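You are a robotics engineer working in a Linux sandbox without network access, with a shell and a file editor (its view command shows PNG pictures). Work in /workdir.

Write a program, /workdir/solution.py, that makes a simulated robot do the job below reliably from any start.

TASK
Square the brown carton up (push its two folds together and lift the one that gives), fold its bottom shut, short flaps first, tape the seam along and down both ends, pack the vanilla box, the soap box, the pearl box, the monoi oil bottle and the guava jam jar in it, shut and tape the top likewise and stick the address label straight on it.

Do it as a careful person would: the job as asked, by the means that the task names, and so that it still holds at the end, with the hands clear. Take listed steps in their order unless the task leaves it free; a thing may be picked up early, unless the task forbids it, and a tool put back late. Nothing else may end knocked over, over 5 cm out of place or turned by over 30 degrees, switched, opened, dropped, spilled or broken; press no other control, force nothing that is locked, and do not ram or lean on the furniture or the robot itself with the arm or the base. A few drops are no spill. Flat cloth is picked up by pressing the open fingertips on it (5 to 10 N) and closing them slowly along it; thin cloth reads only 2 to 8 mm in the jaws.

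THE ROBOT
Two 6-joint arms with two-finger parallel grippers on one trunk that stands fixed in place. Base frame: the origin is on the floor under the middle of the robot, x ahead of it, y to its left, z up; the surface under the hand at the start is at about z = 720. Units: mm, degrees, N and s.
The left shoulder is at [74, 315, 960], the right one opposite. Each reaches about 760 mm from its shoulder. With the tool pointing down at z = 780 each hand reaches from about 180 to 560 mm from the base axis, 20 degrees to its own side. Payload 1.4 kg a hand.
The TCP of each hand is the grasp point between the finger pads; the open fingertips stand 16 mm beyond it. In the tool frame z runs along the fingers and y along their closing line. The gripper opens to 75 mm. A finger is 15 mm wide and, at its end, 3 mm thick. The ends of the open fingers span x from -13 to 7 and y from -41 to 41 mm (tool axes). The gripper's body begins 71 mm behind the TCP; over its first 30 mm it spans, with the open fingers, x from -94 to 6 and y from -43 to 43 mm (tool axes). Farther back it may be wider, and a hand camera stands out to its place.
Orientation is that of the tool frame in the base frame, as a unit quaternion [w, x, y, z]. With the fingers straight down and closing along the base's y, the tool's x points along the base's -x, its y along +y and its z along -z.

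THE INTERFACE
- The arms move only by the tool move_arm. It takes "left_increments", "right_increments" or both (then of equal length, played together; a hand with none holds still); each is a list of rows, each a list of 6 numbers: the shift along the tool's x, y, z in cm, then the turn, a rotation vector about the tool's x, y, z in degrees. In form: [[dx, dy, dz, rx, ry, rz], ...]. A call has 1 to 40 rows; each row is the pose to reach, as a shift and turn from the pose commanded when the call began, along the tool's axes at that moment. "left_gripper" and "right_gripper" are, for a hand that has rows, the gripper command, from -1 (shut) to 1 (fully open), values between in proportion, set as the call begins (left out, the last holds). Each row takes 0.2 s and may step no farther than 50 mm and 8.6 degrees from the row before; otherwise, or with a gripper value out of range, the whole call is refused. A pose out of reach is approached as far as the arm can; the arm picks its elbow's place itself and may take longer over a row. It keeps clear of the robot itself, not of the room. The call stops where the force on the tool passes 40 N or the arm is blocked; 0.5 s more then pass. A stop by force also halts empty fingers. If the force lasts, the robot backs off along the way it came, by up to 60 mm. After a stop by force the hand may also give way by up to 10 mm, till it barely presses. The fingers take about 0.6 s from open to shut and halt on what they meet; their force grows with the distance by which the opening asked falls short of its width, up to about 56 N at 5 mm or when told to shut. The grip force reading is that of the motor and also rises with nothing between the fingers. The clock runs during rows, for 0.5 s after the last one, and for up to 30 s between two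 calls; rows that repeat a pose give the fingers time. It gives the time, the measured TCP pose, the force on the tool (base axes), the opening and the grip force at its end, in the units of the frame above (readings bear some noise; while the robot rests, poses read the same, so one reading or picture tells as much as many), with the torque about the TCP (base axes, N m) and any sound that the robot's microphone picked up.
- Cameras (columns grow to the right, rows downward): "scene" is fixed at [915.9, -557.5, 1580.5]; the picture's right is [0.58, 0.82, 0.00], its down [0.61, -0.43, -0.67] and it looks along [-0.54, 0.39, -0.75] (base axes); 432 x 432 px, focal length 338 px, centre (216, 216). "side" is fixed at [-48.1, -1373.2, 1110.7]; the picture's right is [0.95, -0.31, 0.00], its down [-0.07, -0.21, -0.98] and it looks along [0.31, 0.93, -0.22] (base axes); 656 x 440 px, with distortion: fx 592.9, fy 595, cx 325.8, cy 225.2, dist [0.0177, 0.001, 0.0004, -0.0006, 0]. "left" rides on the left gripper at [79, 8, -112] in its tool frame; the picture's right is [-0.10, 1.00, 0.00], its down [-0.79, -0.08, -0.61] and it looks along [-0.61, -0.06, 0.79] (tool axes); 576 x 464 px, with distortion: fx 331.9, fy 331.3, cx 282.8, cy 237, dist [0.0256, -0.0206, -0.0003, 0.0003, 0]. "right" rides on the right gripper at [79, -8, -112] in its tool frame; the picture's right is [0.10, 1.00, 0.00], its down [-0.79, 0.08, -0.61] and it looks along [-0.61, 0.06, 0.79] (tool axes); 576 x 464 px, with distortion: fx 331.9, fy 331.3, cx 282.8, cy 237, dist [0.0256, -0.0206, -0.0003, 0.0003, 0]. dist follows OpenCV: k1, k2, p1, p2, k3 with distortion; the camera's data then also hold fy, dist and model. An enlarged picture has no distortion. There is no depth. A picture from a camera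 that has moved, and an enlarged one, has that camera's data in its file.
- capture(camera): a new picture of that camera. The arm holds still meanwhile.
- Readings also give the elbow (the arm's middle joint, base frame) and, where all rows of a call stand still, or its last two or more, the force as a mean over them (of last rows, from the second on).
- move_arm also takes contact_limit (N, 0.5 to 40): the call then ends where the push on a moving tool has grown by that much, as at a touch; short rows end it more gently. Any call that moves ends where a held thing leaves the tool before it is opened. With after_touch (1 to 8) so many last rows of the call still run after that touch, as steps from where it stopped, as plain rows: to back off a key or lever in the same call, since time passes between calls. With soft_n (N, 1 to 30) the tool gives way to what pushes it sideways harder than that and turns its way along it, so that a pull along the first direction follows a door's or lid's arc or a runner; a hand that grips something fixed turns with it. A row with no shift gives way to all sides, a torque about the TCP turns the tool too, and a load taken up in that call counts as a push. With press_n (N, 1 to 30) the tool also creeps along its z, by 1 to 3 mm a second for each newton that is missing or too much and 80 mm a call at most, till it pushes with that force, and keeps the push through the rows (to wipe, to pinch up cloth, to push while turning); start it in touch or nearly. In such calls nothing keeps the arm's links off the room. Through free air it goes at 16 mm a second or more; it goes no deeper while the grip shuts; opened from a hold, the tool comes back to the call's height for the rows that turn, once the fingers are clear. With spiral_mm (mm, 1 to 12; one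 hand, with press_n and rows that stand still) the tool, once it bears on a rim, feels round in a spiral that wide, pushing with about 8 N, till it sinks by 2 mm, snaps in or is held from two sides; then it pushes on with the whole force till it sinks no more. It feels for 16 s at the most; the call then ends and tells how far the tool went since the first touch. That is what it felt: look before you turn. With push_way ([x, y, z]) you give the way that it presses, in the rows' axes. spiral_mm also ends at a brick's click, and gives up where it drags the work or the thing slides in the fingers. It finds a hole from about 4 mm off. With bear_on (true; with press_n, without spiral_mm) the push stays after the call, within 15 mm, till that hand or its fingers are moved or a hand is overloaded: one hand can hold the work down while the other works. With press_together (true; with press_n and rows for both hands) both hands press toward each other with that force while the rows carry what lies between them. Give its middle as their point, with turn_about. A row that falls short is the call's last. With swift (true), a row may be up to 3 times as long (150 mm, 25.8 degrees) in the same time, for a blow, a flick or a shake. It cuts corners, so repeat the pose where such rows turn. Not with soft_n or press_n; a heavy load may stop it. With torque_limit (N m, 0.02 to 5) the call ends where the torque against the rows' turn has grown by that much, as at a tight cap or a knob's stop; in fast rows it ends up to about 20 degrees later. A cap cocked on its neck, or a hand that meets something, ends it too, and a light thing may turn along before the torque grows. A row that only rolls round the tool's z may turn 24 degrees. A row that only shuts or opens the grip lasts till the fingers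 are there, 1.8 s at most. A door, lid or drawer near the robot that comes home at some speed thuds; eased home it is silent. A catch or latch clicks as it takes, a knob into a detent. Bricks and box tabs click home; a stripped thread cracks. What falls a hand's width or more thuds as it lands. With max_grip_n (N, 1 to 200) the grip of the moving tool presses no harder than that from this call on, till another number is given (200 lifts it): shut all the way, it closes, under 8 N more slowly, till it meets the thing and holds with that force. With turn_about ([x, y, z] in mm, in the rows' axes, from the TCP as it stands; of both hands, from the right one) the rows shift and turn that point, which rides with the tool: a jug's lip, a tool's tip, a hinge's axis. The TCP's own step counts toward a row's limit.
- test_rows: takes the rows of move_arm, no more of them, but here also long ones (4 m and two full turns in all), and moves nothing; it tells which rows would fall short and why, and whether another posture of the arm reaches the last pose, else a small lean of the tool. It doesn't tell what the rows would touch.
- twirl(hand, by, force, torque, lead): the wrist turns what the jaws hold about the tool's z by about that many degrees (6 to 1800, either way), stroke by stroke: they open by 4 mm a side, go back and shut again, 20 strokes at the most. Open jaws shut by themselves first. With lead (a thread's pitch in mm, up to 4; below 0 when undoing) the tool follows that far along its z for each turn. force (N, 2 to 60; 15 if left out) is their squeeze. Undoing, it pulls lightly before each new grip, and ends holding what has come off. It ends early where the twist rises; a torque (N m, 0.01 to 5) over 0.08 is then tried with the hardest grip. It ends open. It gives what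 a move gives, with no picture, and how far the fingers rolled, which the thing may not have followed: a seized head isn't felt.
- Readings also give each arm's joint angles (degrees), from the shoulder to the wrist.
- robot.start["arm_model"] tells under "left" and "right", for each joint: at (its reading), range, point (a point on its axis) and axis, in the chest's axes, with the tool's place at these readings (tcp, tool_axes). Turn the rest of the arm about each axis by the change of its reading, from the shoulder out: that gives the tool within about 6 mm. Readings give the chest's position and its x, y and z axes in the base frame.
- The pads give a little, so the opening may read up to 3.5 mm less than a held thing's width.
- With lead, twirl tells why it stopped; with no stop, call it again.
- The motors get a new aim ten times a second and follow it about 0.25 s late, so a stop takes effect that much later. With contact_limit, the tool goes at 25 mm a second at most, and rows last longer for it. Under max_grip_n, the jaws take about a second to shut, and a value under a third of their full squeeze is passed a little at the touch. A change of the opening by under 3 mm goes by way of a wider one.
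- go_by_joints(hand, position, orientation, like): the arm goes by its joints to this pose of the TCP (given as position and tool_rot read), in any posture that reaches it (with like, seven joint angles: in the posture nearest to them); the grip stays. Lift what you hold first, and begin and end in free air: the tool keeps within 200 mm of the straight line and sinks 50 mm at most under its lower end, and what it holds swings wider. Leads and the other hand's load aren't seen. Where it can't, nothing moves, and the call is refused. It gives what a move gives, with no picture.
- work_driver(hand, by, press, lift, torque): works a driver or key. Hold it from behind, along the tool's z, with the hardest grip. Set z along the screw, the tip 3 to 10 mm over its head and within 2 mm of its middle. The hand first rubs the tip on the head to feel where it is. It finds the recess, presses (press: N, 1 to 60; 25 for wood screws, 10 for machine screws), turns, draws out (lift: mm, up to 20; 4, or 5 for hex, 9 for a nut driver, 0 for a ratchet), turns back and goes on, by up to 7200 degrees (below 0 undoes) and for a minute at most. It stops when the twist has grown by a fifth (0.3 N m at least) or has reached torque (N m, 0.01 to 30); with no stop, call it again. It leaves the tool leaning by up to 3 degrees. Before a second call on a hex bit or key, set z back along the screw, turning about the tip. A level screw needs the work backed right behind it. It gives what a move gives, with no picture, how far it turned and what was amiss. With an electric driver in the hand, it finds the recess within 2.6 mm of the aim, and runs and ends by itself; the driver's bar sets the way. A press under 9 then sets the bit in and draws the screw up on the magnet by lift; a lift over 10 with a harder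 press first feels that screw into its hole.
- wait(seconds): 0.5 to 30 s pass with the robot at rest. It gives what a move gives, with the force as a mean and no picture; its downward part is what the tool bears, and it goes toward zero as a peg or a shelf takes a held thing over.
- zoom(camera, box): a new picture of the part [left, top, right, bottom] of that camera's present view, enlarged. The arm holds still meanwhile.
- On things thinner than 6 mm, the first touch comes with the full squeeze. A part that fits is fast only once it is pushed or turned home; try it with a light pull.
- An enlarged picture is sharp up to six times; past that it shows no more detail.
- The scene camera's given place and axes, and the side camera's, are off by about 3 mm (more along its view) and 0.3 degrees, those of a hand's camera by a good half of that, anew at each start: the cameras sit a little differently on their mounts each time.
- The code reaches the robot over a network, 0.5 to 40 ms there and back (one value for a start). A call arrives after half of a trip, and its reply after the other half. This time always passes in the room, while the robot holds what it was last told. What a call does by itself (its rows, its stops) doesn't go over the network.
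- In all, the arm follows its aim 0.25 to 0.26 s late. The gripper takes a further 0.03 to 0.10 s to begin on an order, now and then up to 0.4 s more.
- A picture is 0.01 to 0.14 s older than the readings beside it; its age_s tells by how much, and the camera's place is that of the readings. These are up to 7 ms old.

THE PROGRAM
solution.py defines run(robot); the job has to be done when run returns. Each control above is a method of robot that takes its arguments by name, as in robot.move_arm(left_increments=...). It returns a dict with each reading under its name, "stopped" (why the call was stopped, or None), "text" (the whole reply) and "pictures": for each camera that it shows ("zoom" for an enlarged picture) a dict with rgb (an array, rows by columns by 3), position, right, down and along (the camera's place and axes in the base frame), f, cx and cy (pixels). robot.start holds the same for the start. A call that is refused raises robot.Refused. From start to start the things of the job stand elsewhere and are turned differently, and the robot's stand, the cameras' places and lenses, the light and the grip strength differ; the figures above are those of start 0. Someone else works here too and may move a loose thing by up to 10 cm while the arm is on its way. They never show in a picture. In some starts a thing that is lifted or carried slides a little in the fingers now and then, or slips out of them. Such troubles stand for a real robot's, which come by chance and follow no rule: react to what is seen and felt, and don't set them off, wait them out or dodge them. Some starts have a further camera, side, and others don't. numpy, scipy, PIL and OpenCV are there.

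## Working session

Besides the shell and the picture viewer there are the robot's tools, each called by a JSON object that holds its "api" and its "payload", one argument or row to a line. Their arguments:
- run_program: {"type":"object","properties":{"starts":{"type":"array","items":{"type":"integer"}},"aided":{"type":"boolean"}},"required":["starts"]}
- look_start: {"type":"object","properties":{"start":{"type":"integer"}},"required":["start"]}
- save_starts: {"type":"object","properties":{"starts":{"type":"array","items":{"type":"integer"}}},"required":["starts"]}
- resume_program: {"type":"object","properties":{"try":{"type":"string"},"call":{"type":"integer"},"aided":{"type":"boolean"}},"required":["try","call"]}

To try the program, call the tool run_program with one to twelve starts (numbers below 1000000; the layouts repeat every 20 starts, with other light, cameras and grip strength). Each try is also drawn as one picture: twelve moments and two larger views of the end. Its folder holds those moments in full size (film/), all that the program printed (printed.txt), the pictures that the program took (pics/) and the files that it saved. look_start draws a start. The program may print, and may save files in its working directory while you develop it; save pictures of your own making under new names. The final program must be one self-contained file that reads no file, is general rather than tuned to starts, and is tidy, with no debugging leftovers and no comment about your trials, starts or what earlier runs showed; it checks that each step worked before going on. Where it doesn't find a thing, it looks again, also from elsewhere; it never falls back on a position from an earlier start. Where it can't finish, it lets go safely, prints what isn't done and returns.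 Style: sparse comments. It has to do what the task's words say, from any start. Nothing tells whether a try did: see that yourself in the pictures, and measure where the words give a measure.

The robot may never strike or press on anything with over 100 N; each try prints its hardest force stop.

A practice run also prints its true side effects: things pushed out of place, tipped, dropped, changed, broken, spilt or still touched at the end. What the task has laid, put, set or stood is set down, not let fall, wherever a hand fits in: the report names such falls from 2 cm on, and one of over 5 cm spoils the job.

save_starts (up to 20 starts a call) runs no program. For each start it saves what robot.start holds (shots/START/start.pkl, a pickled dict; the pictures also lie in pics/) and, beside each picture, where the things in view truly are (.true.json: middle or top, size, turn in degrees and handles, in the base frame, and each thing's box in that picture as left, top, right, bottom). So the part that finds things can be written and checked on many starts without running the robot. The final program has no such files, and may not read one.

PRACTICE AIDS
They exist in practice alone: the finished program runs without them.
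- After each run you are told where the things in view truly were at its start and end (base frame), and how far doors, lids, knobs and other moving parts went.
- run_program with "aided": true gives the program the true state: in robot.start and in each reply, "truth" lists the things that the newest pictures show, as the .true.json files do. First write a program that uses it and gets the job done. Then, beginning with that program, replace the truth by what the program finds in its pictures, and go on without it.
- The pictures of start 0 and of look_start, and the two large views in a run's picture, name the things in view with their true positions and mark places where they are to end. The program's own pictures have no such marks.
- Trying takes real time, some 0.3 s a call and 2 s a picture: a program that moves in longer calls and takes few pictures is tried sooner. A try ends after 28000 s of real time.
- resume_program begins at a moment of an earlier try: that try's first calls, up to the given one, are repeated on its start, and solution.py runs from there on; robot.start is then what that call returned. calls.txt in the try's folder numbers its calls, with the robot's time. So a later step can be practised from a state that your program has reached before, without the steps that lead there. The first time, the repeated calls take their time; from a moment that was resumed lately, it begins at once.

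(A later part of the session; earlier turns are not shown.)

```bash
cd /workdir && cat src/things.py src/work.py
```

```text
# The loose things

def slab(size, centre):
    return corners((vec(*centre), np.eye(3), vec(*size) / 2))


def drum(radius, low, high, x=0.0, y=0.0):
    ring = rz(np.arange(0, 360, 22.5)) @ X * radius * 1.012 + vec(x, y, 0)
    return np.vstack([ring + z * Z for z in {low, high}])


class Kind:
    """What a thing looks like, as convex parts of one colour each, and the blocks that it fills; z = 0 is its foot."""

    def __init__(self, parts, solids, period, weight=0.8, middle=(0, 0, 20)):
        self.parts, self.solids, self.period, self.weight, self.middle = parts, solids, period, weight, vec(*middle)
        self.size = vec(*solids[0][0])
        self.filling = np.vstack([block_balls(block, 24) for block in self.blocks(0 * X, 0)])

    def blocks(self, place, level=TABLE):
        return [(vec(*place[:2], level) + rz(place[2]) @ centre, rz(place[2]), vec(*size) / 2) for size, centre in self.solids]

    def balls(self, hold):
        return placed(self.filling, *hold)


def standing(place, level=TABLE):
    return vec(*place[:2], level), rz(place[2])


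def packet(shade, size):
    solid = size, (0, 0, size[2] / 2)
    return Kind([(shade, slab((*size[:2], 0), (0, 0, size[2]))), ("other", slab(*solid))], [solid], 90 if size[0] == size[1] else 180)


HANDLE = (133, 22, 32), (-86.5, -17, 29)
KINDS = {
    "vanilla box": packet("white", (130, 36, 26)),
    "soap box": packet("pink", (72, 46, 28)),
    "pearl box": packet("dark", (52, 52, 35)),
    "monoi oil bottle": Kind([("yellow", drum(13.5, 61, 78)), ("yellow", drum(13.5, 78, 78)), ("other", np.vstack([drum(18, 3, 48), drum(13.5, 78, 78)]))],
                             [((36, 36, 78), (0, 0, 39))], 0),
    "guava jam jar": Kind([("gold", drum(19, 48, 66)), ("warm", np.vstack([drum(23, 4, 38), drum(19, 66, 66)])), ("red", drum(23, 4, 40))],
                          [((46, 46, 66), (0, 0, 33))], 0),
    "label": Kind([("white", slab((98, 76, 0), (-8, 0, 75))), ("blue", slab((16, 76, 0), (49, 0, 75)))],
                  [((140, 116, 74), (26, 0, 37)), ((114, 76, 2), (0, 0, 75))], 360),
    "tape gun": Kind([("blue", drum(37, 53, 53, 37.5, 8.5)), ("blue", slab(*HANDLE)), ("tape", drum(54, 5, 53, 37.5, 8.5))],
                     [HANDLE, ((100, 100, 58), (37.5, 8.5, 29)), ((70, 60, 54), (120, -33, 27))], 360, 4.2, (20, 0, 29)),
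}
GOODS = list(KINDS)[:5]
COMPASS = (rz(np.arange(7, 360, 15)) @ X)[:, :2]


def contrast(view, shade, points, reach):
    """How well the outline of a convex part has its colour within and not without: the sum and what of it is seen."""
    uv = view.project(points)
    ring = np.take_along_axis(uv, (uv @ COMPASS.T).argmax(1)[..., None], 1)
    edge = np.roll(ring, -1, 1) - ring
    length = np.linalg.norm(edge, axis=2)
    out = unit(edge[..., ::-1] * [1, -1])[:, :, None] * reach
    line = ring[:, :, None] + edge[:, :, None] * np.linspace(0.1, 0.9, 5)[:, None]
    image = view.soft(shade, 0.5 * reach)
    inner, outer = (cv2.remap(image, np.float32(line + k * out).reshape(len(uv), -1, 2), None, cv2.INTER_LINEAR) for k in (-1, 1))
    seen = inner[..., 1] * outer[..., 1] * np.repeat(length / (5 * length.sum(1, keepdims=True) + 1e-9), 5, 1)
    return ((inner[..., 0] - outer[..., 0]) * seen).sum(1), seen.sum(1)


def likeness(views, parts, stand, reach):
    """For each trial pose, how well all parts show in all views; stand puts a part's points there."""
    total, seen = 0, 0.5
    for shade, points in parts:
        points = stand(points)
        for view in views:
            scale = view.scale(points.reshape(-1, 3).mean(0))
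            value, share = contrast(view, shade, points, np.clip(round(2 * reach * scale) / 2, 1.5, 14))
            total, seen = total + value, seen + share
    return total / np.maximum(seen, 0.8 * len(parts))


def find(views, name, around, span, level=TABLE):
    """The best place (x, y, turn) for a thing within span of around, and how well it fits there."""
    kind = KINDS[name]
    around, span = vec(*around), np.minimum(span, (1e3, 1e3, kind.period / 2))
    shade, points = kind.parts[0]
    middle = points[points[:, 2] > points[:, 2].max() - 1].mean(0) + level * Z
    probes = middle + 0.6 * (points[points[:, 2] > points[:, 2].max() - 1] + level * Z - middle)
    steps = [np.arange(-np.floor(s / d), np.floor(s / d) + 1) * d for s, d in zip(span, (7, 7, 8 if kind.size[0] > 60 else 15))]
    grid = around + np.stack(np.meshgrid(*steps), -1).reshape(-1, 3)
    spots = stood(probes[::max(len(probes) // 4, 1)], grid)
    filled = np.max([v.at(v.soft(shade, 2).prod(-1), spots).mean(1) for v in views], 0)
    grid = grid[np.argsort(-filled)[:min((filled > 0.3).sum(), 4000)]]
    views = [v for v in views if len(grid) and v.at(v.clear, stood(middle[None], grid)).any()]
    if not views:
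        return around, 0.0

    def score(reach):
        return lambda places: likeness(views, kind.parts, lambda points: stood(points + level * Z, places), reach)

    place = grid[score(5)(grid).argmax()]
    turn = 3 * (kind.period > 0)
    place = climb(score(3), place, (4, 4, 2 * turn), (2, 2, 3), 1)[0]
    place = climb(score(1.5), place, (2, 2, turn), (1, 1, 1.5), 3)[0]
    return place, score(2.5)(place[None])[0]


def find_held(views, kind, pose, hold):
    """How a thing lies between the fingers, in which it may have slid and swung, and how well that fits."""
    def holds(rows):
        return ry(rows[:, 2]) @ hold[0] + rows[:, :1] * X + rows[:, 1:2] * Z, ry(rows[:, 2]) @ hold[1]

    def score(reach):
        def value(rows):
            p, R = holds(rows)
            p, R = pose[0] + p @ pose[1].T, pose[1] @ R
            return likeness(views, kind.parts, lambda points: np.einsum("nij,mj->nmi", R, points) + p[:, None], reach) - ((rows / (90, 90, 70)) ** 2).sum(1)
        return value

    row = climb(score(4), (0, 0, 0), (16, 16, 12), (4, 4, 2), 1)[0]
    row, quality = climb(score(2), row, (4, 4, 2), (2, 2, 1), 3)
    return tuple(part[0] for part in holds(row[None])), quality


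def table_edge(view):
    """The x of the table's near edge."""
    line = np.arange(-450, 450, 12.0)[:, None] * Y + TABLE * Z
    table = view.colour("table")

    def score(places):
        within, without = (stood(line + k * X, places) for k in (6, -6))
        return ((view.at(table, within) - view.at(table, without)) * view.at(view.clear, without)).mean(1)

    return climb(score, (290, 0, 0), (190, 0, 0), (4, 1, 1), 2)[0][0]


def poster_foot(views, guess):
    """The place of the line on which the poster stands."""
    line = np.arange(-150, 151, 10.0)[:, None] * Y + TABLE * Z
    whites = [v.colour("white") * v.clear for v in views]
    greens = [v.colour("table") * v.clear for v in views]

    def score(places):
        sheet, before = stood(line + vec(3, 0, 6), places), stood(line - 7 * X, places)
        return sum((v.at(white, sheet) * v.at(green, before)).mean(1) for v, white, green in zip(views, whites, greens))

    place, value = climb(score, guess, (70, 0, 14), (5, 1, 2), 2)
    return place if value > 0.4 else guess - 25 * X


def poster_blocks(foot):
    """The leaning poster, and the shelf and what else stands behind it."""
    R, p = rz(foot[2]) @ ry(24), vec(*foot[:2], TABLE)
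    return [(p + R @ vec(40, 0, 170), R, vec(40, 255, 170)), (p + vec(330, 0, 300), np.eye(3), vec(180, 900, 300))]


# Keeping track of the carton and the things

FOUND = 0.33
STATIONS = ((340, 0, 0), (330, -55, 28), (330, 45, 20), (430, -25, -10), (300, 40, -10), (380, -30, 38), (260, -80, 10))
SKIN = np.array(list(itertools.product(np.linspace(-1, 1, 9), (0,), np.linspace(-1, 1, 4))))


def offset(a, b, period=360):
    """How far two places are apart, a degree counting as 2 mm."""
    return max(np.linalg.norm((a - b)[:2]), 2 * abs(wrap(a[2] - b[2], period)) if period else 0)


def hover(pose):
    """A pose above a grasp from which the hand's camera sees the thing."""
    return shifted(backed(pose, 55), 50 * Z)


class Bench(Looker):
    def __init__(self, robot):
        super().__init__(robot)
        self.carton = self.edge = self.gun_rest = None
        self.places = {}

    def note_carton(self, carton):
        self.carton = carton
        self.blocks["carton"] = [carton.bulk()]

    def note(self, name, place):
        self.places[name] = place
        self.blocks[name] = KINDS[name].blocks(place)

    def free(self, carton):
        """How far the carton is from the other things and, with a little overhang, from the table's edge."""
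        points = np.vstack([centre + (SKIN * half) @ R.T for centre, R, half in carton.blocks()])
        foot = points[points[:, 2] < TABLE + 12, 0].min() - self.edge
        return min(self.distance(np.column_stack([points, np.full(len(points), 3)]), ("carton",)), foot + 40)

    def match_carton(self, views, guess, loose):
        """The carton in these views, or None."""
        def better(start, *reaches):
            return max(best, fit_carton(views, start, loose, reaches), key=lambda fit: support(views, fit[0]))

        best = fit_carton(views, guess, loose)
        if best[1] < 0.7:
            best = better(rough_carton(views, guess, (130, 130, 36)), 12, 7, 5, 3)
        if max(loose) > 10 or (best[1] < 0.75 and max(loose) > 1):
            best = better(scan_angles(views, best[0]), 7, 5, 3)
        return best[0] if best[1] > 0.6 and best[2] < 1.5 else None

    def see_carton(self, *hands, loose=(1.5, 6, 4), stay=False):
        """Finds the carton anew, if need be from elsewhere; tells how far it was from where it was thought to be."""
        guess = self.carton
        loose = (0.2, 0.2, 0.2) if guess.walls < 5 else loose
        middle = guess.bulk()[0]
        views = [self.zoom(middle, 290)] + [self.shoot(side) for side in hands]
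        carton, went = self.match_carton(views, guess, loose), 0
        for turn in () if stay else (0, 35, -35):
            if carton is None:
                views = [self.look(side, middle, 430, turn, 10) for side in SIGN]
                self.home()
                carton, went = self.match_carton(views + [self.zoom(middle, 350)], guess, loose), 100
        if carton is None:
            if stay:
                return np.inf
            raise Trouble("the carton is not to be found")
        self.note_carton(carton)
        return max(offset(carton.place, guess.place), went)

    def approach(self, plan, width=0, **options):
        """Takes the hands to the poses that the plan gives first, till the carton is still where the plan had it."""
        for _ in range(4):
            goals, choice = plan()
            self.arrive(goals, width)
            if self.see_carton(*goals, **options) < 18:
                return choice
        raise Trouble("the carton does not stay in its place")

    def search(self, side, names, around, span, views):
        """Notes where these things are, and looks from elsewhere for those that the views don't show."""
        stations = [(dx, turn) for turn in (0, 40, -40) for dx in (-0.45, 0.45)]
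        names = list(names)
        while True:
            for name in list(names):
                place, quality = find(views, name, around, (*span, 180))
                twins = [n for n in self.places if n != name and n in self.blocks and offset(self.places[n], place, 0) < 28]
                if quality > FOUND and not twins:
                    self.note(name, place)
                    names.remove(name)
            if not names:
                return
            if not stations:
                raise Trouble("not to be found: " + ", ".join(names))
            dx, turn = stations.pop(0)
            views = views[-1:] + [self.look(side, vec(around[0] + dx * span[0], around[1], TABLE + 30), 380, turn, 0)]

    def see_thing(self, side, name):
        """Looks for a thing from where the hand is, then from elsewhere; True if it was about where it was thought to be."""
        guess, view = self.places[name], self.shoot(side)
        place, quality = find([view], name, guess, (21, 21, 16))
        if quality > FOUND + 0.1:
            self.note(name, place)
            return True
        aim = self.arm[side].aim
        self.search(side, [name], guess, (150, 150), [view, self.zoom(vec(*guess[:2], TABLE + 30), 220)])
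        return offset(self.places[name], guess, KINDS[name].period) < 25 and apart(aim, self.arm[side].aim)[0] < 1

    def pick(self, side, name, plan, opening, width, force):
        """Takes hold of a thing, by the grasp that the plan gives for its place, and lifts it a little."""
        arm, kind = self.arm[side], KINDS[name]
        for _ in range(6):
            grasp = plan()
            self.arrive({side: hover(grasp(self.places[name]))}, opening)
            if not self.see_thing(side, name):
                continue
            pose = grasp(self.places[name])
            self.go(side, [shifted(backed(pose, 15), 35 * Z), shifted(pose, 25 * Z)], speed=100)
            self.settle(side)
            self.go(side, pose, speed=50)
            self.settle(side)
            arm.hold = relative(arm.pose, standing(self.places[name]))
            if abs(self.grip(side, 0, force) - width + 1.5) < 5:
                arm.load = kind.weight * Z, arm.hold[0] + arm.hold[1] @ kind.middle
                self.go(side, shifted(pose, 40 * Z), speed=60)
                if arm.width > width - 7:
                    arm.held = kind.balls(arm.hold)
                    del self.blocks[name]
                    return
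            self.let_go(side, opening)
            self.go(side, [shifted(pose, 45 * Z), hover(pose)])
        raise Trouble("the %s cannot be picked up" % name)

    def find_dropped(self, side, name):
        arm = self.arm[side]
        p, R = arm.pose
        under = (p + R @ arm.hold[0]) * [1, 1, 0]
        self.relax(side)
        self.let_go(side, 60)
        self.go(side, shifted(arm.aim, 50 * Z))
        self.blocks[name] = [(under + TABLE * Z, np.eye(3), vec(1, 1, 0) * KINDS[name].size[0] / 2 + 70 * Z)]
        views = [self.look(side, under + (TABLE + 30) * Z, 380), self.zoom(under + (TABLE + 30) * Z, 260)]
        self.search(side, [name], under, (170, 170), views)

    def let_go(self, side, opening):
        self.grip(side, opening)
        self.arm[side].load, self.arm[side].held = None, NOTHING

    def lower(self, side, pose, opening):
        """Sets down what the hand holds, from just above this pose, and lets go."""
        self.settle(side)
        self.arm[side].load = None
        self.go(side, shifted(pose, -1.5 * Z), speed=35, hold=1)
        self.let_go(side, opening)

    def put(self, side, name, place, opening):
        pose = carrying(self.arm[side].hold, *standing(place))
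        self.arrive({side: shifted(pose, 100 * Z)})
        self.go(side, shifted(pose, 20 * Z), speed=100)
        self.lower(side, pose, opening)
        self.note(name, place)
        self.go(side, [shifted(pose, 45 * Z), hover(pose)], speed=100)

    def calibrate_arms(self):
        """Looks at the flat carton from several sides with each hand, which shows how far the readings are off."""
        for _ in range(3):
            middle = self.carton.floor(0, -85, 10)
            self.scene_error = np.zeros(6)
            views = [self.zoom(middle, 290)]
            for side, s in SIGN.items():
                views += [self.look(side, middle + 70 * s * Y * (turn < 0), far, s * turn, pitch) for far, turn, pitch in STATIONS]
                self.home(side)
            moved = self.see_carton()
            sightings = [(view, (view.p, view.R), locate_camera(view, self.carton)) for view in views]
            sightings = [sighting for sighting in sightings if sighting[2] is not None]
            if moved < 18 and all(sum(view.name == side for view, _, _ in sightings) >= 4 for side in SIGN):
                cal, self.scene_error, carton = calibrate(sightings, self.carton)
                self.note_carton(carton)
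                for side, arm in self.arm.items():
                    q = arm.motor(*arm.aim)
                    arm.cal = cal[side]
                    arm.aim = true_pose(side, q, 0, arm.cal)
                return [view for view, _, _ in sightings]
        raise Trouble("the hands' cameras do not show the carton clearly")

    def survey(self):
        self.blocks["unknown"] = [(vec(500, 0, TABLE + 40), np.eye(3), vec(400, 700, 42))]
        self.home()
        whole = self.zoom(vec(450, 0, TABLE), 3000)
        self.edge = table_edge(whole)
        self.note_carton(rough_carton([whole], Carton((self.edge + 170, 70, 0)), (110, 220, 36)))
        foot = vec(self.edge + 390, self.carton.floor(0, -60, 0)[1], 0)
        self.blocks["poster"] = poster_blocks(foot - 25 * X)
        self.see_carton()
        self.blocks["poster"] = poster_blocks(poster_foot(self.calibrate_arms(), foot))
        for side, names, across in (("left", ["label", "guava jam jar", "monoi oil bottle", "soap box", "pearl box"], 370),
                                    ("right", ["tape gun", "vanilla box"], -400)):
            around = vec(self.edge + 210, foot[1] + across, 0)
            views = [self.look(side, around + vec(dx, 0, TABLE + 30), 400, 0, -5) for dx in (-100, 70)]
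            self.home(side)
            self.search(side, names, around, (220, 260), [self.zoom(around + (TABLE + 30) * Z, 300)] + views)
        del self.blocks["unknown"]
        self.gun_rest = self.places["tape gun"]
```

```bash
cd /workdir && cat src/fold.py
```

```text
# Squaring, turning and folding the carton

FORK = 24.0
CORNER = vec(7, 0, 16)
SQUARING = {"left": 0, "right": FORK}


def stop_pose(carton, along, pitch, out=0.0, up=0.0):
    """The shut fingertips on the table, against the left fold."""
    return tip(carton.floor(along, 125 + out, up), rz(carton.yaw) @ rx(-30) @ down(0, pitch), CORNER)


def fork_pose(carton, along, pitch, angle, out=0.0, up=0.0, lean=None):
    """The parted fingers astride the right fold, when the walls stand at this angle."""
    lean = lean or np.interp(angle, (15, 70, 90, 135), (10, 35, 40, 25))
    t, l = np.radians([max(angle, 1), lean])
    inner = min(FORK / np.cos(l), FORK * (np.sin(l) / np.tan(t) + np.cos(l)) - CARD * np.sin(t))
    point = carton.floor(along, inner - out - LENGTH / 2 - WIDTH * np.cos(t), 7 + WIDTH * np.sin(t) + up)
    return tip(point, rz(carton.yaw) @ rx(lean) @ down(0, pitch), CORNER + FORK / 2 * Y)


def slid(carton, a=0.0, b=0.0):
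    return carton.moved(carton.place + rz(carton.yaw) @ vec(a, b, 0))


class Turn:
    """A way to take the carton between the fingertips of both hands, turn it end over end and set it down elsewhere.

    A grip is the opening, how far the hand slants toward the wall, and its lean and its roll at the start and at the end.
    """

    def __init__(self, stance, yaw, half, heights, ahead, force, pairs):
        self.stance, self.yaw, self.half, self.heights, self.ahead, self.force, self.pairs = stance, yaw, half, heights, ahead, force, pairs

    def hand(self, side, place, grip, height, part, gap=0.0):
        width, slant, leans, rolls = grip
        s, (middle, R) = SIGN[side], standing(place, TABLE + height)
        point = middle + R @ vec(self.ahead * part, s * (self.half + gap), 0)
        axes = R @ ry(-np.interp(part, (0, 1), leans)) @ rx(-s * slant) @ down() @ rz(-s * np.interp(part, (0, 1), rolls))
        return touching(point, axes, s * R[:, 1]) if width else tip(point, axes)

    def path(self, side, start, end, grip):
        low, high, last = self.heights
        return ([self.hand(side, start, grip, low + up, 0, gap) for up, gap in ((30, 35), (0, 15), (0, 0))]
                + [self.hand(side, start + (end - start) * u, grip, min(high, low + 50 + 150 * u), u) for u in np.linspace(0, 1, 7)]
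                + [self.hand(side, end, grip, min(last + up, max(high, last + up * (gap > 0))), 1, gap) for up, gap in ((20, 0), (0, 0), (0, 20), (30, 50))])

    def result(self, place):
        return Carton(place + self.yaw * Z, self.stance, 90.0)


# The open hand turns with the wall and keeps the tube from shearing; the shut one is its pivot
SPANNING = [(60, slant, (lean, lean - 90), (roll, roll)) for roll in (-90, 90) for slant in (58, 68) for lean in (55, 45, 65, 75)]
PIVOTING = [(0, slant, (lean, lean), (-20, -20)) for slant in (45, 35) for lean in (20, 35, 5)]
ROLLING = [(0, 55, (55 + lean, lean), (roll - 55, roll + 95)) for lean in (0, 10, 20, -10) for roll in (0, -12, -24)]
PUSHING = [(0, 50, (lean, lean), (0, 0)) for lean in (20, 30, 40, 10)]
FLIP = Turn("legs", 90, 123, (112, 199, 141), 25, 11, [(SPANNING, PIVOTING), (PIVOTING, SPANNING)])
OVER = Turn("upright", 0, 88, (126, 197, 70), 0, 11, [(ROLLING, ROLLING)])
SLIDE = Turn("upright", 0, 88, (62, 62, 62), 0, 12, [(PUSHING, PUSHING)])


def flap_of(carton, side, short):
    return max((1, 3) if short else (0, 2), key=lambda k: SIGN[side] * carton.outward(k)[1])


def flap_pose(carton, side, short, option, angle, reach=None, gap=0.0):
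    """The shut fingertips on the outer face of the flap on this hand's side; a reach below 0 is on its wall."""
    s, k, (lean, turn, along) = SIGN[side], flap_of(carton, side, short), option
    ahead = heading(carton.outward(k)) - 90 * s
    if short:
        R = leaning(ahead, lean) @ down(ahead - s * (90 - turn), np.interp(angle, (0, 100, 150), (46, 46, 12)))
    else:
        R = rz(ahead) @ rx(-s * (28 + turn)) @ down(0, 25 + lean)
    reach = (66 if short else np.interp(angle, (45, 90), (74, 62))) if reach is None else reach
    point, normal = carton.on_flap(k, angle, reach, -s * along)
    return touching(point + (CARD / 2 + gap) * normal, R, normal)


def pinch_pose(carton, k, way, pitch, along, up=0.0):
    return carton.on_flap(k, carton.flaps[0, k], 68, along)[0] + up * Z, down(carton.yaw + way, pitch)


class Folder(Bench):
    def squaring_room(self, carton, along, left_pitch, right_pitch, shift):
        there = slid(carton, b=-shift)
        stops = [stop_pose(c, along, left_pitch, *at) for c, at in ((carton, (5, 60)), (carton, (5, 0)), (carton, ()), (there, (0, 14)))]
        forks = [fork_pose(c, along, right_pitch, *at) for c, at in ((carton, (carton.walls, 8, 60)), (carton, (carton.walls, 8)), (carton, (88,)), (there, (88,)))]
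        yield self.room({"left": stops, "right": forks}, SQUARING)
        yield self.room({"right": [fork_pose(there, along, right_pitch, angle) for angle in (110, 135)]}, FORK, alone=True)
        yield self.distance(block_balls(there.moved(walls=135).bulk(), 40), ("carton", "poster")) + 25

    def plan_squaring(self, carton):
        return self.choose(lambda *option: self.squaring_room(carton, *option), (0, -25, 25, -45), (0, 15, 30), (0, 15, 30),
                           (110,) if carton.walls < 5 else (0, 55, 110), cost=lambda a, l, r, shift: 0.04 * (abs(a) + l + r) + 0.01 * shift)

    def slide_flat(self, a, b):
        """Slides the flat carton along the table under the fingertips of both hands."""
        def poses(carton, up):
            return {side: tip(carton.floor(-10, across, 11 + up), down(carton.yaw - 15 * SIGN[side], 25), CORNER)
                    for side, across in (("left", 50), ("right", -210))}

        self.approach(lambda: (poses(self.carton, 80), None))
        self.move(**poses(self.carton, 0), speed=60)
        for arm in self.arm.values():
            arm.push = -8 * Z, TIP
        self.move(**poses(self.carton, 0), hold=1)
        self.note_carton(slid(self.carton, a, b))
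        self.move(**poses(slid(self.carton, 0.1 * a, 0.1 * b), 0), speed=40, hold=1)
        self.relax()
        self.move(**poses(self.carton, 80))
        self.see_carton()

    def make_room(self):
        """Slides the flat carton to where the hands can get at both of its folds."""
        def score(a, b):
            carton = slid(self.carton, a, b)
            yield self.free(carton) + 8
            yield self.plan_squaring(carton)[1]

        for _ in range(2):
            if self.carton.walls < 5 and self.plan_squaring(self.carton)[1] < 6:
                by, _ = self.choose(score, (0, -30, -60, 25), (0, -25, 25, -50, 50), cost=lambda a, b: 0.04 * np.hypot(a, b))
                if any(by):
                    self.slide_flat(*by)

    def raise_walls(self, squeeze):
        """Pushes the folds together, lifts the right one and holds the walls well past square till the creases have set."""
        def plan():
            self.make_room()
            along, left_pitch, right_pitch, _ = option = self.plan_squaring(self.carton)[0]
            return {"left": stop_pose(self.carton, along, left_pitch, 8, 90),
                    "right": fork_pose(self.carton, along, right_pitch, self.carton.walls, 8, 90)}, option

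        def stop(*at):
            return stop_pose(carton, along, left_pitch, *at)

        def fork(*at, **lean):
            return fork_pose(carton, along, right_pitch, *at, **lean)

        def lift(angle, inward, onward, up=None):
            force = rz(carton.yaw) @ rx(-angle) @ vec(0, inward, onward)
            self.right.push = force, TIP
            if up is None:
                return self.go("right", fork(angle), speed=60, hold=1)
            self.left.push = force * vec(-1, -1, 0) - Z * (up < 2), TIP
            self.move(stop(0, up), fork(angle), speed=60, hold=1)

        along, left_pitch, right_pitch, shift = self.approach(plan, SQUARING, loose=(12, 4, 4))
        carton, start = self.carton, self.carton.walls
        self.move(stop(6, 20), fork(start, 8, 20))
        self.settle("left", "right")
        self.move(stop(3, 0), fork(start, 8, -2), speed=40)
        self.move(stop(0, 1), fork(start, 0, -2), speed=40)
        if start < 12:
            for force, up in ((10, -2), (10, 12), (squeeze - 4, 12), (squeeze, 12)):
                across = rz(carton.yaw) @ Y * force
                self.left.push, self.right.push = (-across - Z, TIP), (across, TIP)
                self.move(stop(0, 1), fork(start, 0, up), speed=40, hold=1)
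        for angle, force in ((12, squeeze - 2), (25, 11), (45, 8), (65, 7), (88, 5)):
            if angle > min(start, 87):
                lift(angle, force, 2, 1)
        if shift:
            lift(88, 2, 1, 15)
            carton = slid(carton, b=-shift - 10)
            lift(88, 2, 0, 15)
            lift(88, 7, 2, 15)
            p, R = self.left.pose
            carton = slid(carton, b=(p + R @ CORNER - carton.centre) @ rz(carton.yaw)[:, 1] - 126)
        self.relax("left")
        self.go("left", [stop(30, 40), stop(90, 190)])
        self.note_carton(carton.moved(walls=92.0))
        self.home("left")
        for angle, force in ((100, 6), (118, 4), (135, 3)):
            lift(angle, force, 2)
        self.wait(30)
        self.relax()
        self.go("right", [fork(angle, 0, 12, lean=30) for angle in (125, 110, 100, 90)] + [fork(90, 15, 40, lean=30)], speed=80)
        self.home("right")

    def square(self):
        for squeeze in (18, 21, 24, 24):
            self.raise_walls(squeeze)
            self.see_carton(loose=(20, 4, 4))
            if abs(self.carton.walls - 92) < 9:
                return
        raise Trouble("the carton does not stay square")

    def plan_turn(self, turn, place):
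        """The grip of each hand for taking the carton there, and the room that leaves."""
        def best(side, grips):
            return self.choose(lambda grip: self.room({side: turn.path(side, self.carton.place, place, grip)}, grip[0], alone=True), grips, enough=25)

        plans = max(([best(side, grips) for side, grips in zip(SIGN, pair)] for pair in turn.pairs), key=lambda plans: min(room for _, room in plans))
        return {side: plan[0][0] for side, plan in zip(SIGN, plans)}, min(room for _, room in plans)

    def turn_carton(self, turn, suits, *ranges):
        """Turns the carton with both hands and sets it down where it suits what comes next."""
        def score(*place):
            yield self.free(turn.result(vec(*place)))
            yield self.plan_turn(turn, vec(*place))[1] - 5
            yield from suits(turn.result(vec(*place)))

        def plan():
            place = vec(*self.choose(score, *ranges)[0])
            grips = self.plan_turn(turn, place)[0]
            widths.update({side: grip[0] for side, grip in grips.items()})
            return {side: turn.path(side, self.carton.place, place, grip)[0] for side, grip in grips.items()}, (place, grips)

        def follow(part, yaw=None, **options):
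            for side, s in SIGN.items():
                self.arm[side].push = None if yaw is None else (rz(yaw) @ Y * -s * turn.force, TIP)
            self.move(**{side: path[part] for side, path in paths.items()}, **options)

        widths = {}
        place, grips = self.approach(plan, widths)
        start = self.carton.place
        paths = {side: turn.path(side, start, place, grip) for side, grip in grips.items()}
        follow(1)
        self.settle("left", "right")
        follow(2, speed=30)
        follow(2, start[2], hold=2)
        follow(3, start[2], speed=60)
        follow(slice(4, 7), (2 * start[2] + place[2]) / 3, speed=80, turn=25)
        follow(slice(7, 11), place[2], speed=80, turn=25)
        follow(11, place[2], speed=30, hold=1)
        follow(slice(12, 14), speed=60)
        self.note_carton(turn.result(place))

    def stand_up(self):
        """Stands the carton on its top flaps, bottom up."""
        self.turn_carton(FLIP, self.short_room, self.edge_range(390, 100), (0, 30, -30, 60, -60), (0, 10, -10))
        self.see_carton(loose=(4, 8, 4))

    def edge_range(self, best, inset):
        """Distances from the robot at which the carton may stand, the better ones first."""
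        return sorted(np.arange(max(self.edge + inset, 310), max(self.edge + 240, 470), 20), key=lambda x: abs(x - best))

    def flap_room(self, carton, side, short, option):
        k, panels = flap_of(carton, side, short), carton.blocks()
        path = [flap_pose(carton, side, short, option, angle) for angle in ((50, 90, 120, 145) if short else (50, 90))]
        path += [flap_pose(carton, side, short, option, 0, reach, 25) for reach in (-8, 70)]
        return self.room({side: path}, alone=True, also=[panels[4 + (k + 1) % 4], panels[4 + (k + 3) % 4]] if short else ())

    def plan_flaps(self, carton, short):
        """For each hand how it is best held to fold its flap, and the room that leaves."""
        ranges = ((0, 10, 20), (0, 20), (0, -20, 20)) if short else ((0, 12, -12), (0, 10), (0, -30))
        plans = {side: self.choose(lambda *option: self.flap_room(carton, side, short, option), *ranges,
                                   cost=lambda lean, turn, along: 0.1 * (abs(lean) + turn + abs(along))) for side in SIGN}
        return {side: plan[0] for side, plan in plans.items()}, min(plan[1] for plan in plans.values())

    def short_room(self, carton):
        yield 40 - 2 * abs(wrap(carton.yaw - 90, 180))
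        yield self.plan_flaps(carton.moved(flaps=carton.flaps * [[0], [1]]), True)[1]

    def come_to_flaps(self, short, reaches):
        """Brings the hands to their flaps, so far from the creases; gives the way each is held."""
        def poses(options, gap, up=0):
            angles = {side: self.carton.flaps[0, flap_of(self.carton, side, short)] for side in SIGN}
            return {side: shifted(flap_pose(self.carton, side, short, options[side], angles[side], reach, gap), up * Z)
                    for side, reach in zip(SIGN, reaches)}

        def plan():
            options = self.plan_flaps(self.carton, short)[0]
            return poses(options, 45, 25), options

        options = self.approach(plan)
        self.move(**poses(options, 14), speed=80)
        self.settle("left", "right")
        self.move(**poses(options, 0), speed=40)
        return options

    def fold_short(self):
        """Folds both short flaps, then bends each well into the carton while the other is held, so that they stay down."""
        def press(**plans):
            for side, (angles, reach, force) in plans.items():
                self.arm[side].push = -force * self.carton.on_flap(flap_of(self.carton, side, True), angles[-1], 0)[1], TIP
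            self.move(**{side: [flap_pose(self.carton, side, True, options[side], angle, reach) for angle in angles]
                         for side, (angles, reach, _) in plans.items()}, speed=80, hold=1)

        def rest(side):
            return self.carton.flaps[0, flap_of(self.carton, side, True)]

        deepest = 154 if self.carton.stance == "legs" else 146
        for attempt in range(4):
            options = self.come_to_flaps(True, (66, 66))
            for angle in (15, 40, 65, 90):
                if angle > min(map(rest, SIGN)):
                    press(**{side: ([max(angle - k, rest(side)) for k in (10, 0)], 64, 4.5 * (angle > rest(side) + 10)) for side in SIGN})
            for side in SIGN:
                if rest(side) < 80:
                    press(**{side: ([100], 66, 3), OTHER[side]: ([104], 48, 5)})
                    press(**{side: ([115, 130, 145, deepest + 3 * attempt], 66, 3)})
                    self.wait(10)
                    press(**{side: ([130, 110], 60, 1)})
            self.relax()
            self.move(**{side: [flap_pose(self.carton, side, True, options[side], angle, 55, gap) for angle, gap in ((95, 8), (70, 25), (40, 55))]
                         for side in SIGN}, speed=80)
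            self.carton.flaps[0, 1::2] = 85
            self.see_carton("left", "right", loose=(4, 20, 4))
            if min(map(rest, SIGN)) > 78:
                return
        raise Trouble("the short flaps do not stay down")

    def drag_path(self, place, side, k, way, pitch, along):
        return [pinch_pose(self.carton.moved(self.carton.place + (place - self.carton.place) * u), k, way, pitch, along, up)
                for u, up in ((0, 0), (0, 45), (0.25, 20), (0.5, 20), (0.75, 20), (1, 45), (1, 0))]

    def plan_drag(self, place):
        """The best way to take the carton there by a long flap."""
        ways = [way for way in (0, 180) if abs(wrap((self.carton.yaw + place[2]) / 2 + way)) < 110]
        return self.choose(lambda side, *option: self.room({side: self.drag_path(place, side, *option)}, 40, alone=True),
                           SIGN, (0, 2), ways, (30, 15, 45), (0, -50, 50), cost=lambda side, k, way, pitch, along: 0.05 * abs(pitch - 30) + 0.06 * abs(along))

    def drag(self, place, lift):
        def plan():
            side, *option = self.plan_drag(place)[0]
            self.home(OTHER[side])
            return {side: pinch_pose(self.carton, *option, 75)}, (side, option)

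        side, option = self.approach(plan, 50)
        path = self.drag_path(place, side, *option)
        self.go(side, path[1])
        self.settle(side)
        self.go(side, path[0], speed=60)
        if self.grip(side, 0, 25) > 1:
            self.go(side, [shifted(path[0], lift * Z)] + [shifted(pose, (lift - 20) * Z) for pose in path[2:5]] + [shifted(path[6], lift * Z)], speed=70, turn=25)
            self.go(side, shifted(path[6], -Z), speed=35, hold=1)
            self.note_carton(self.carton.moved(place))
        self.grip(side, 50)
        self.go(side, shifted(self.arm[side].aim, 55 * Z))
        self.see_carton(side)

    def step_toward(self, goal):
        """The goal, or a place on the way to it, to which the carton can be taken in one go."""
        def place(part, dx, dy):
            return self.carton.place + (goal - self.carton.place) * part + vec(dx, dy, 0)

        def score(*option):
            for u in (1, 0.75, 0.5, 0.25):
                yield self.free(self.carton.moved(self.carton.place + (place(*option) - self.carton.place) * u)) + 6
            yield self.plan_drag(place(*option))[1]

        parts = (1, 0.5) if abs(goal[2] - self.carton.yaw) < 100 else (0.5,)
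        return place(*self.choose(score, parts, (0, -30, 30), (0, -50, 50), enough=8, cost=lambda part, dx, dy: 6 * (1 - part) + 0.2 * np.hypot(dx, dy) * part ** 2)[0])

    def bring(self, suits, *ranges, lift=15, enough=12):
        """Moves the open carton till it stands where it suits what comes next."""
        def score(*place):
            yield self.free(self.carton.moved(place)) + enough - 12
            yield from suits(self.carton.moved(place))

        goal, room = self.choose(score, *ranges, enough=enough)
        for attempt in range(6):
            if all(part > min(room, enough) * (0.75 - 0.1 * attempt) - 1 for part in suits(self.carton)) or offset(self.carton.place, vec(*goal)) < 8:
                return
            self.drag(self.step_toward(vec(*goal)), lift)
        raise Trouble("the carton cannot be brought to its place")
```

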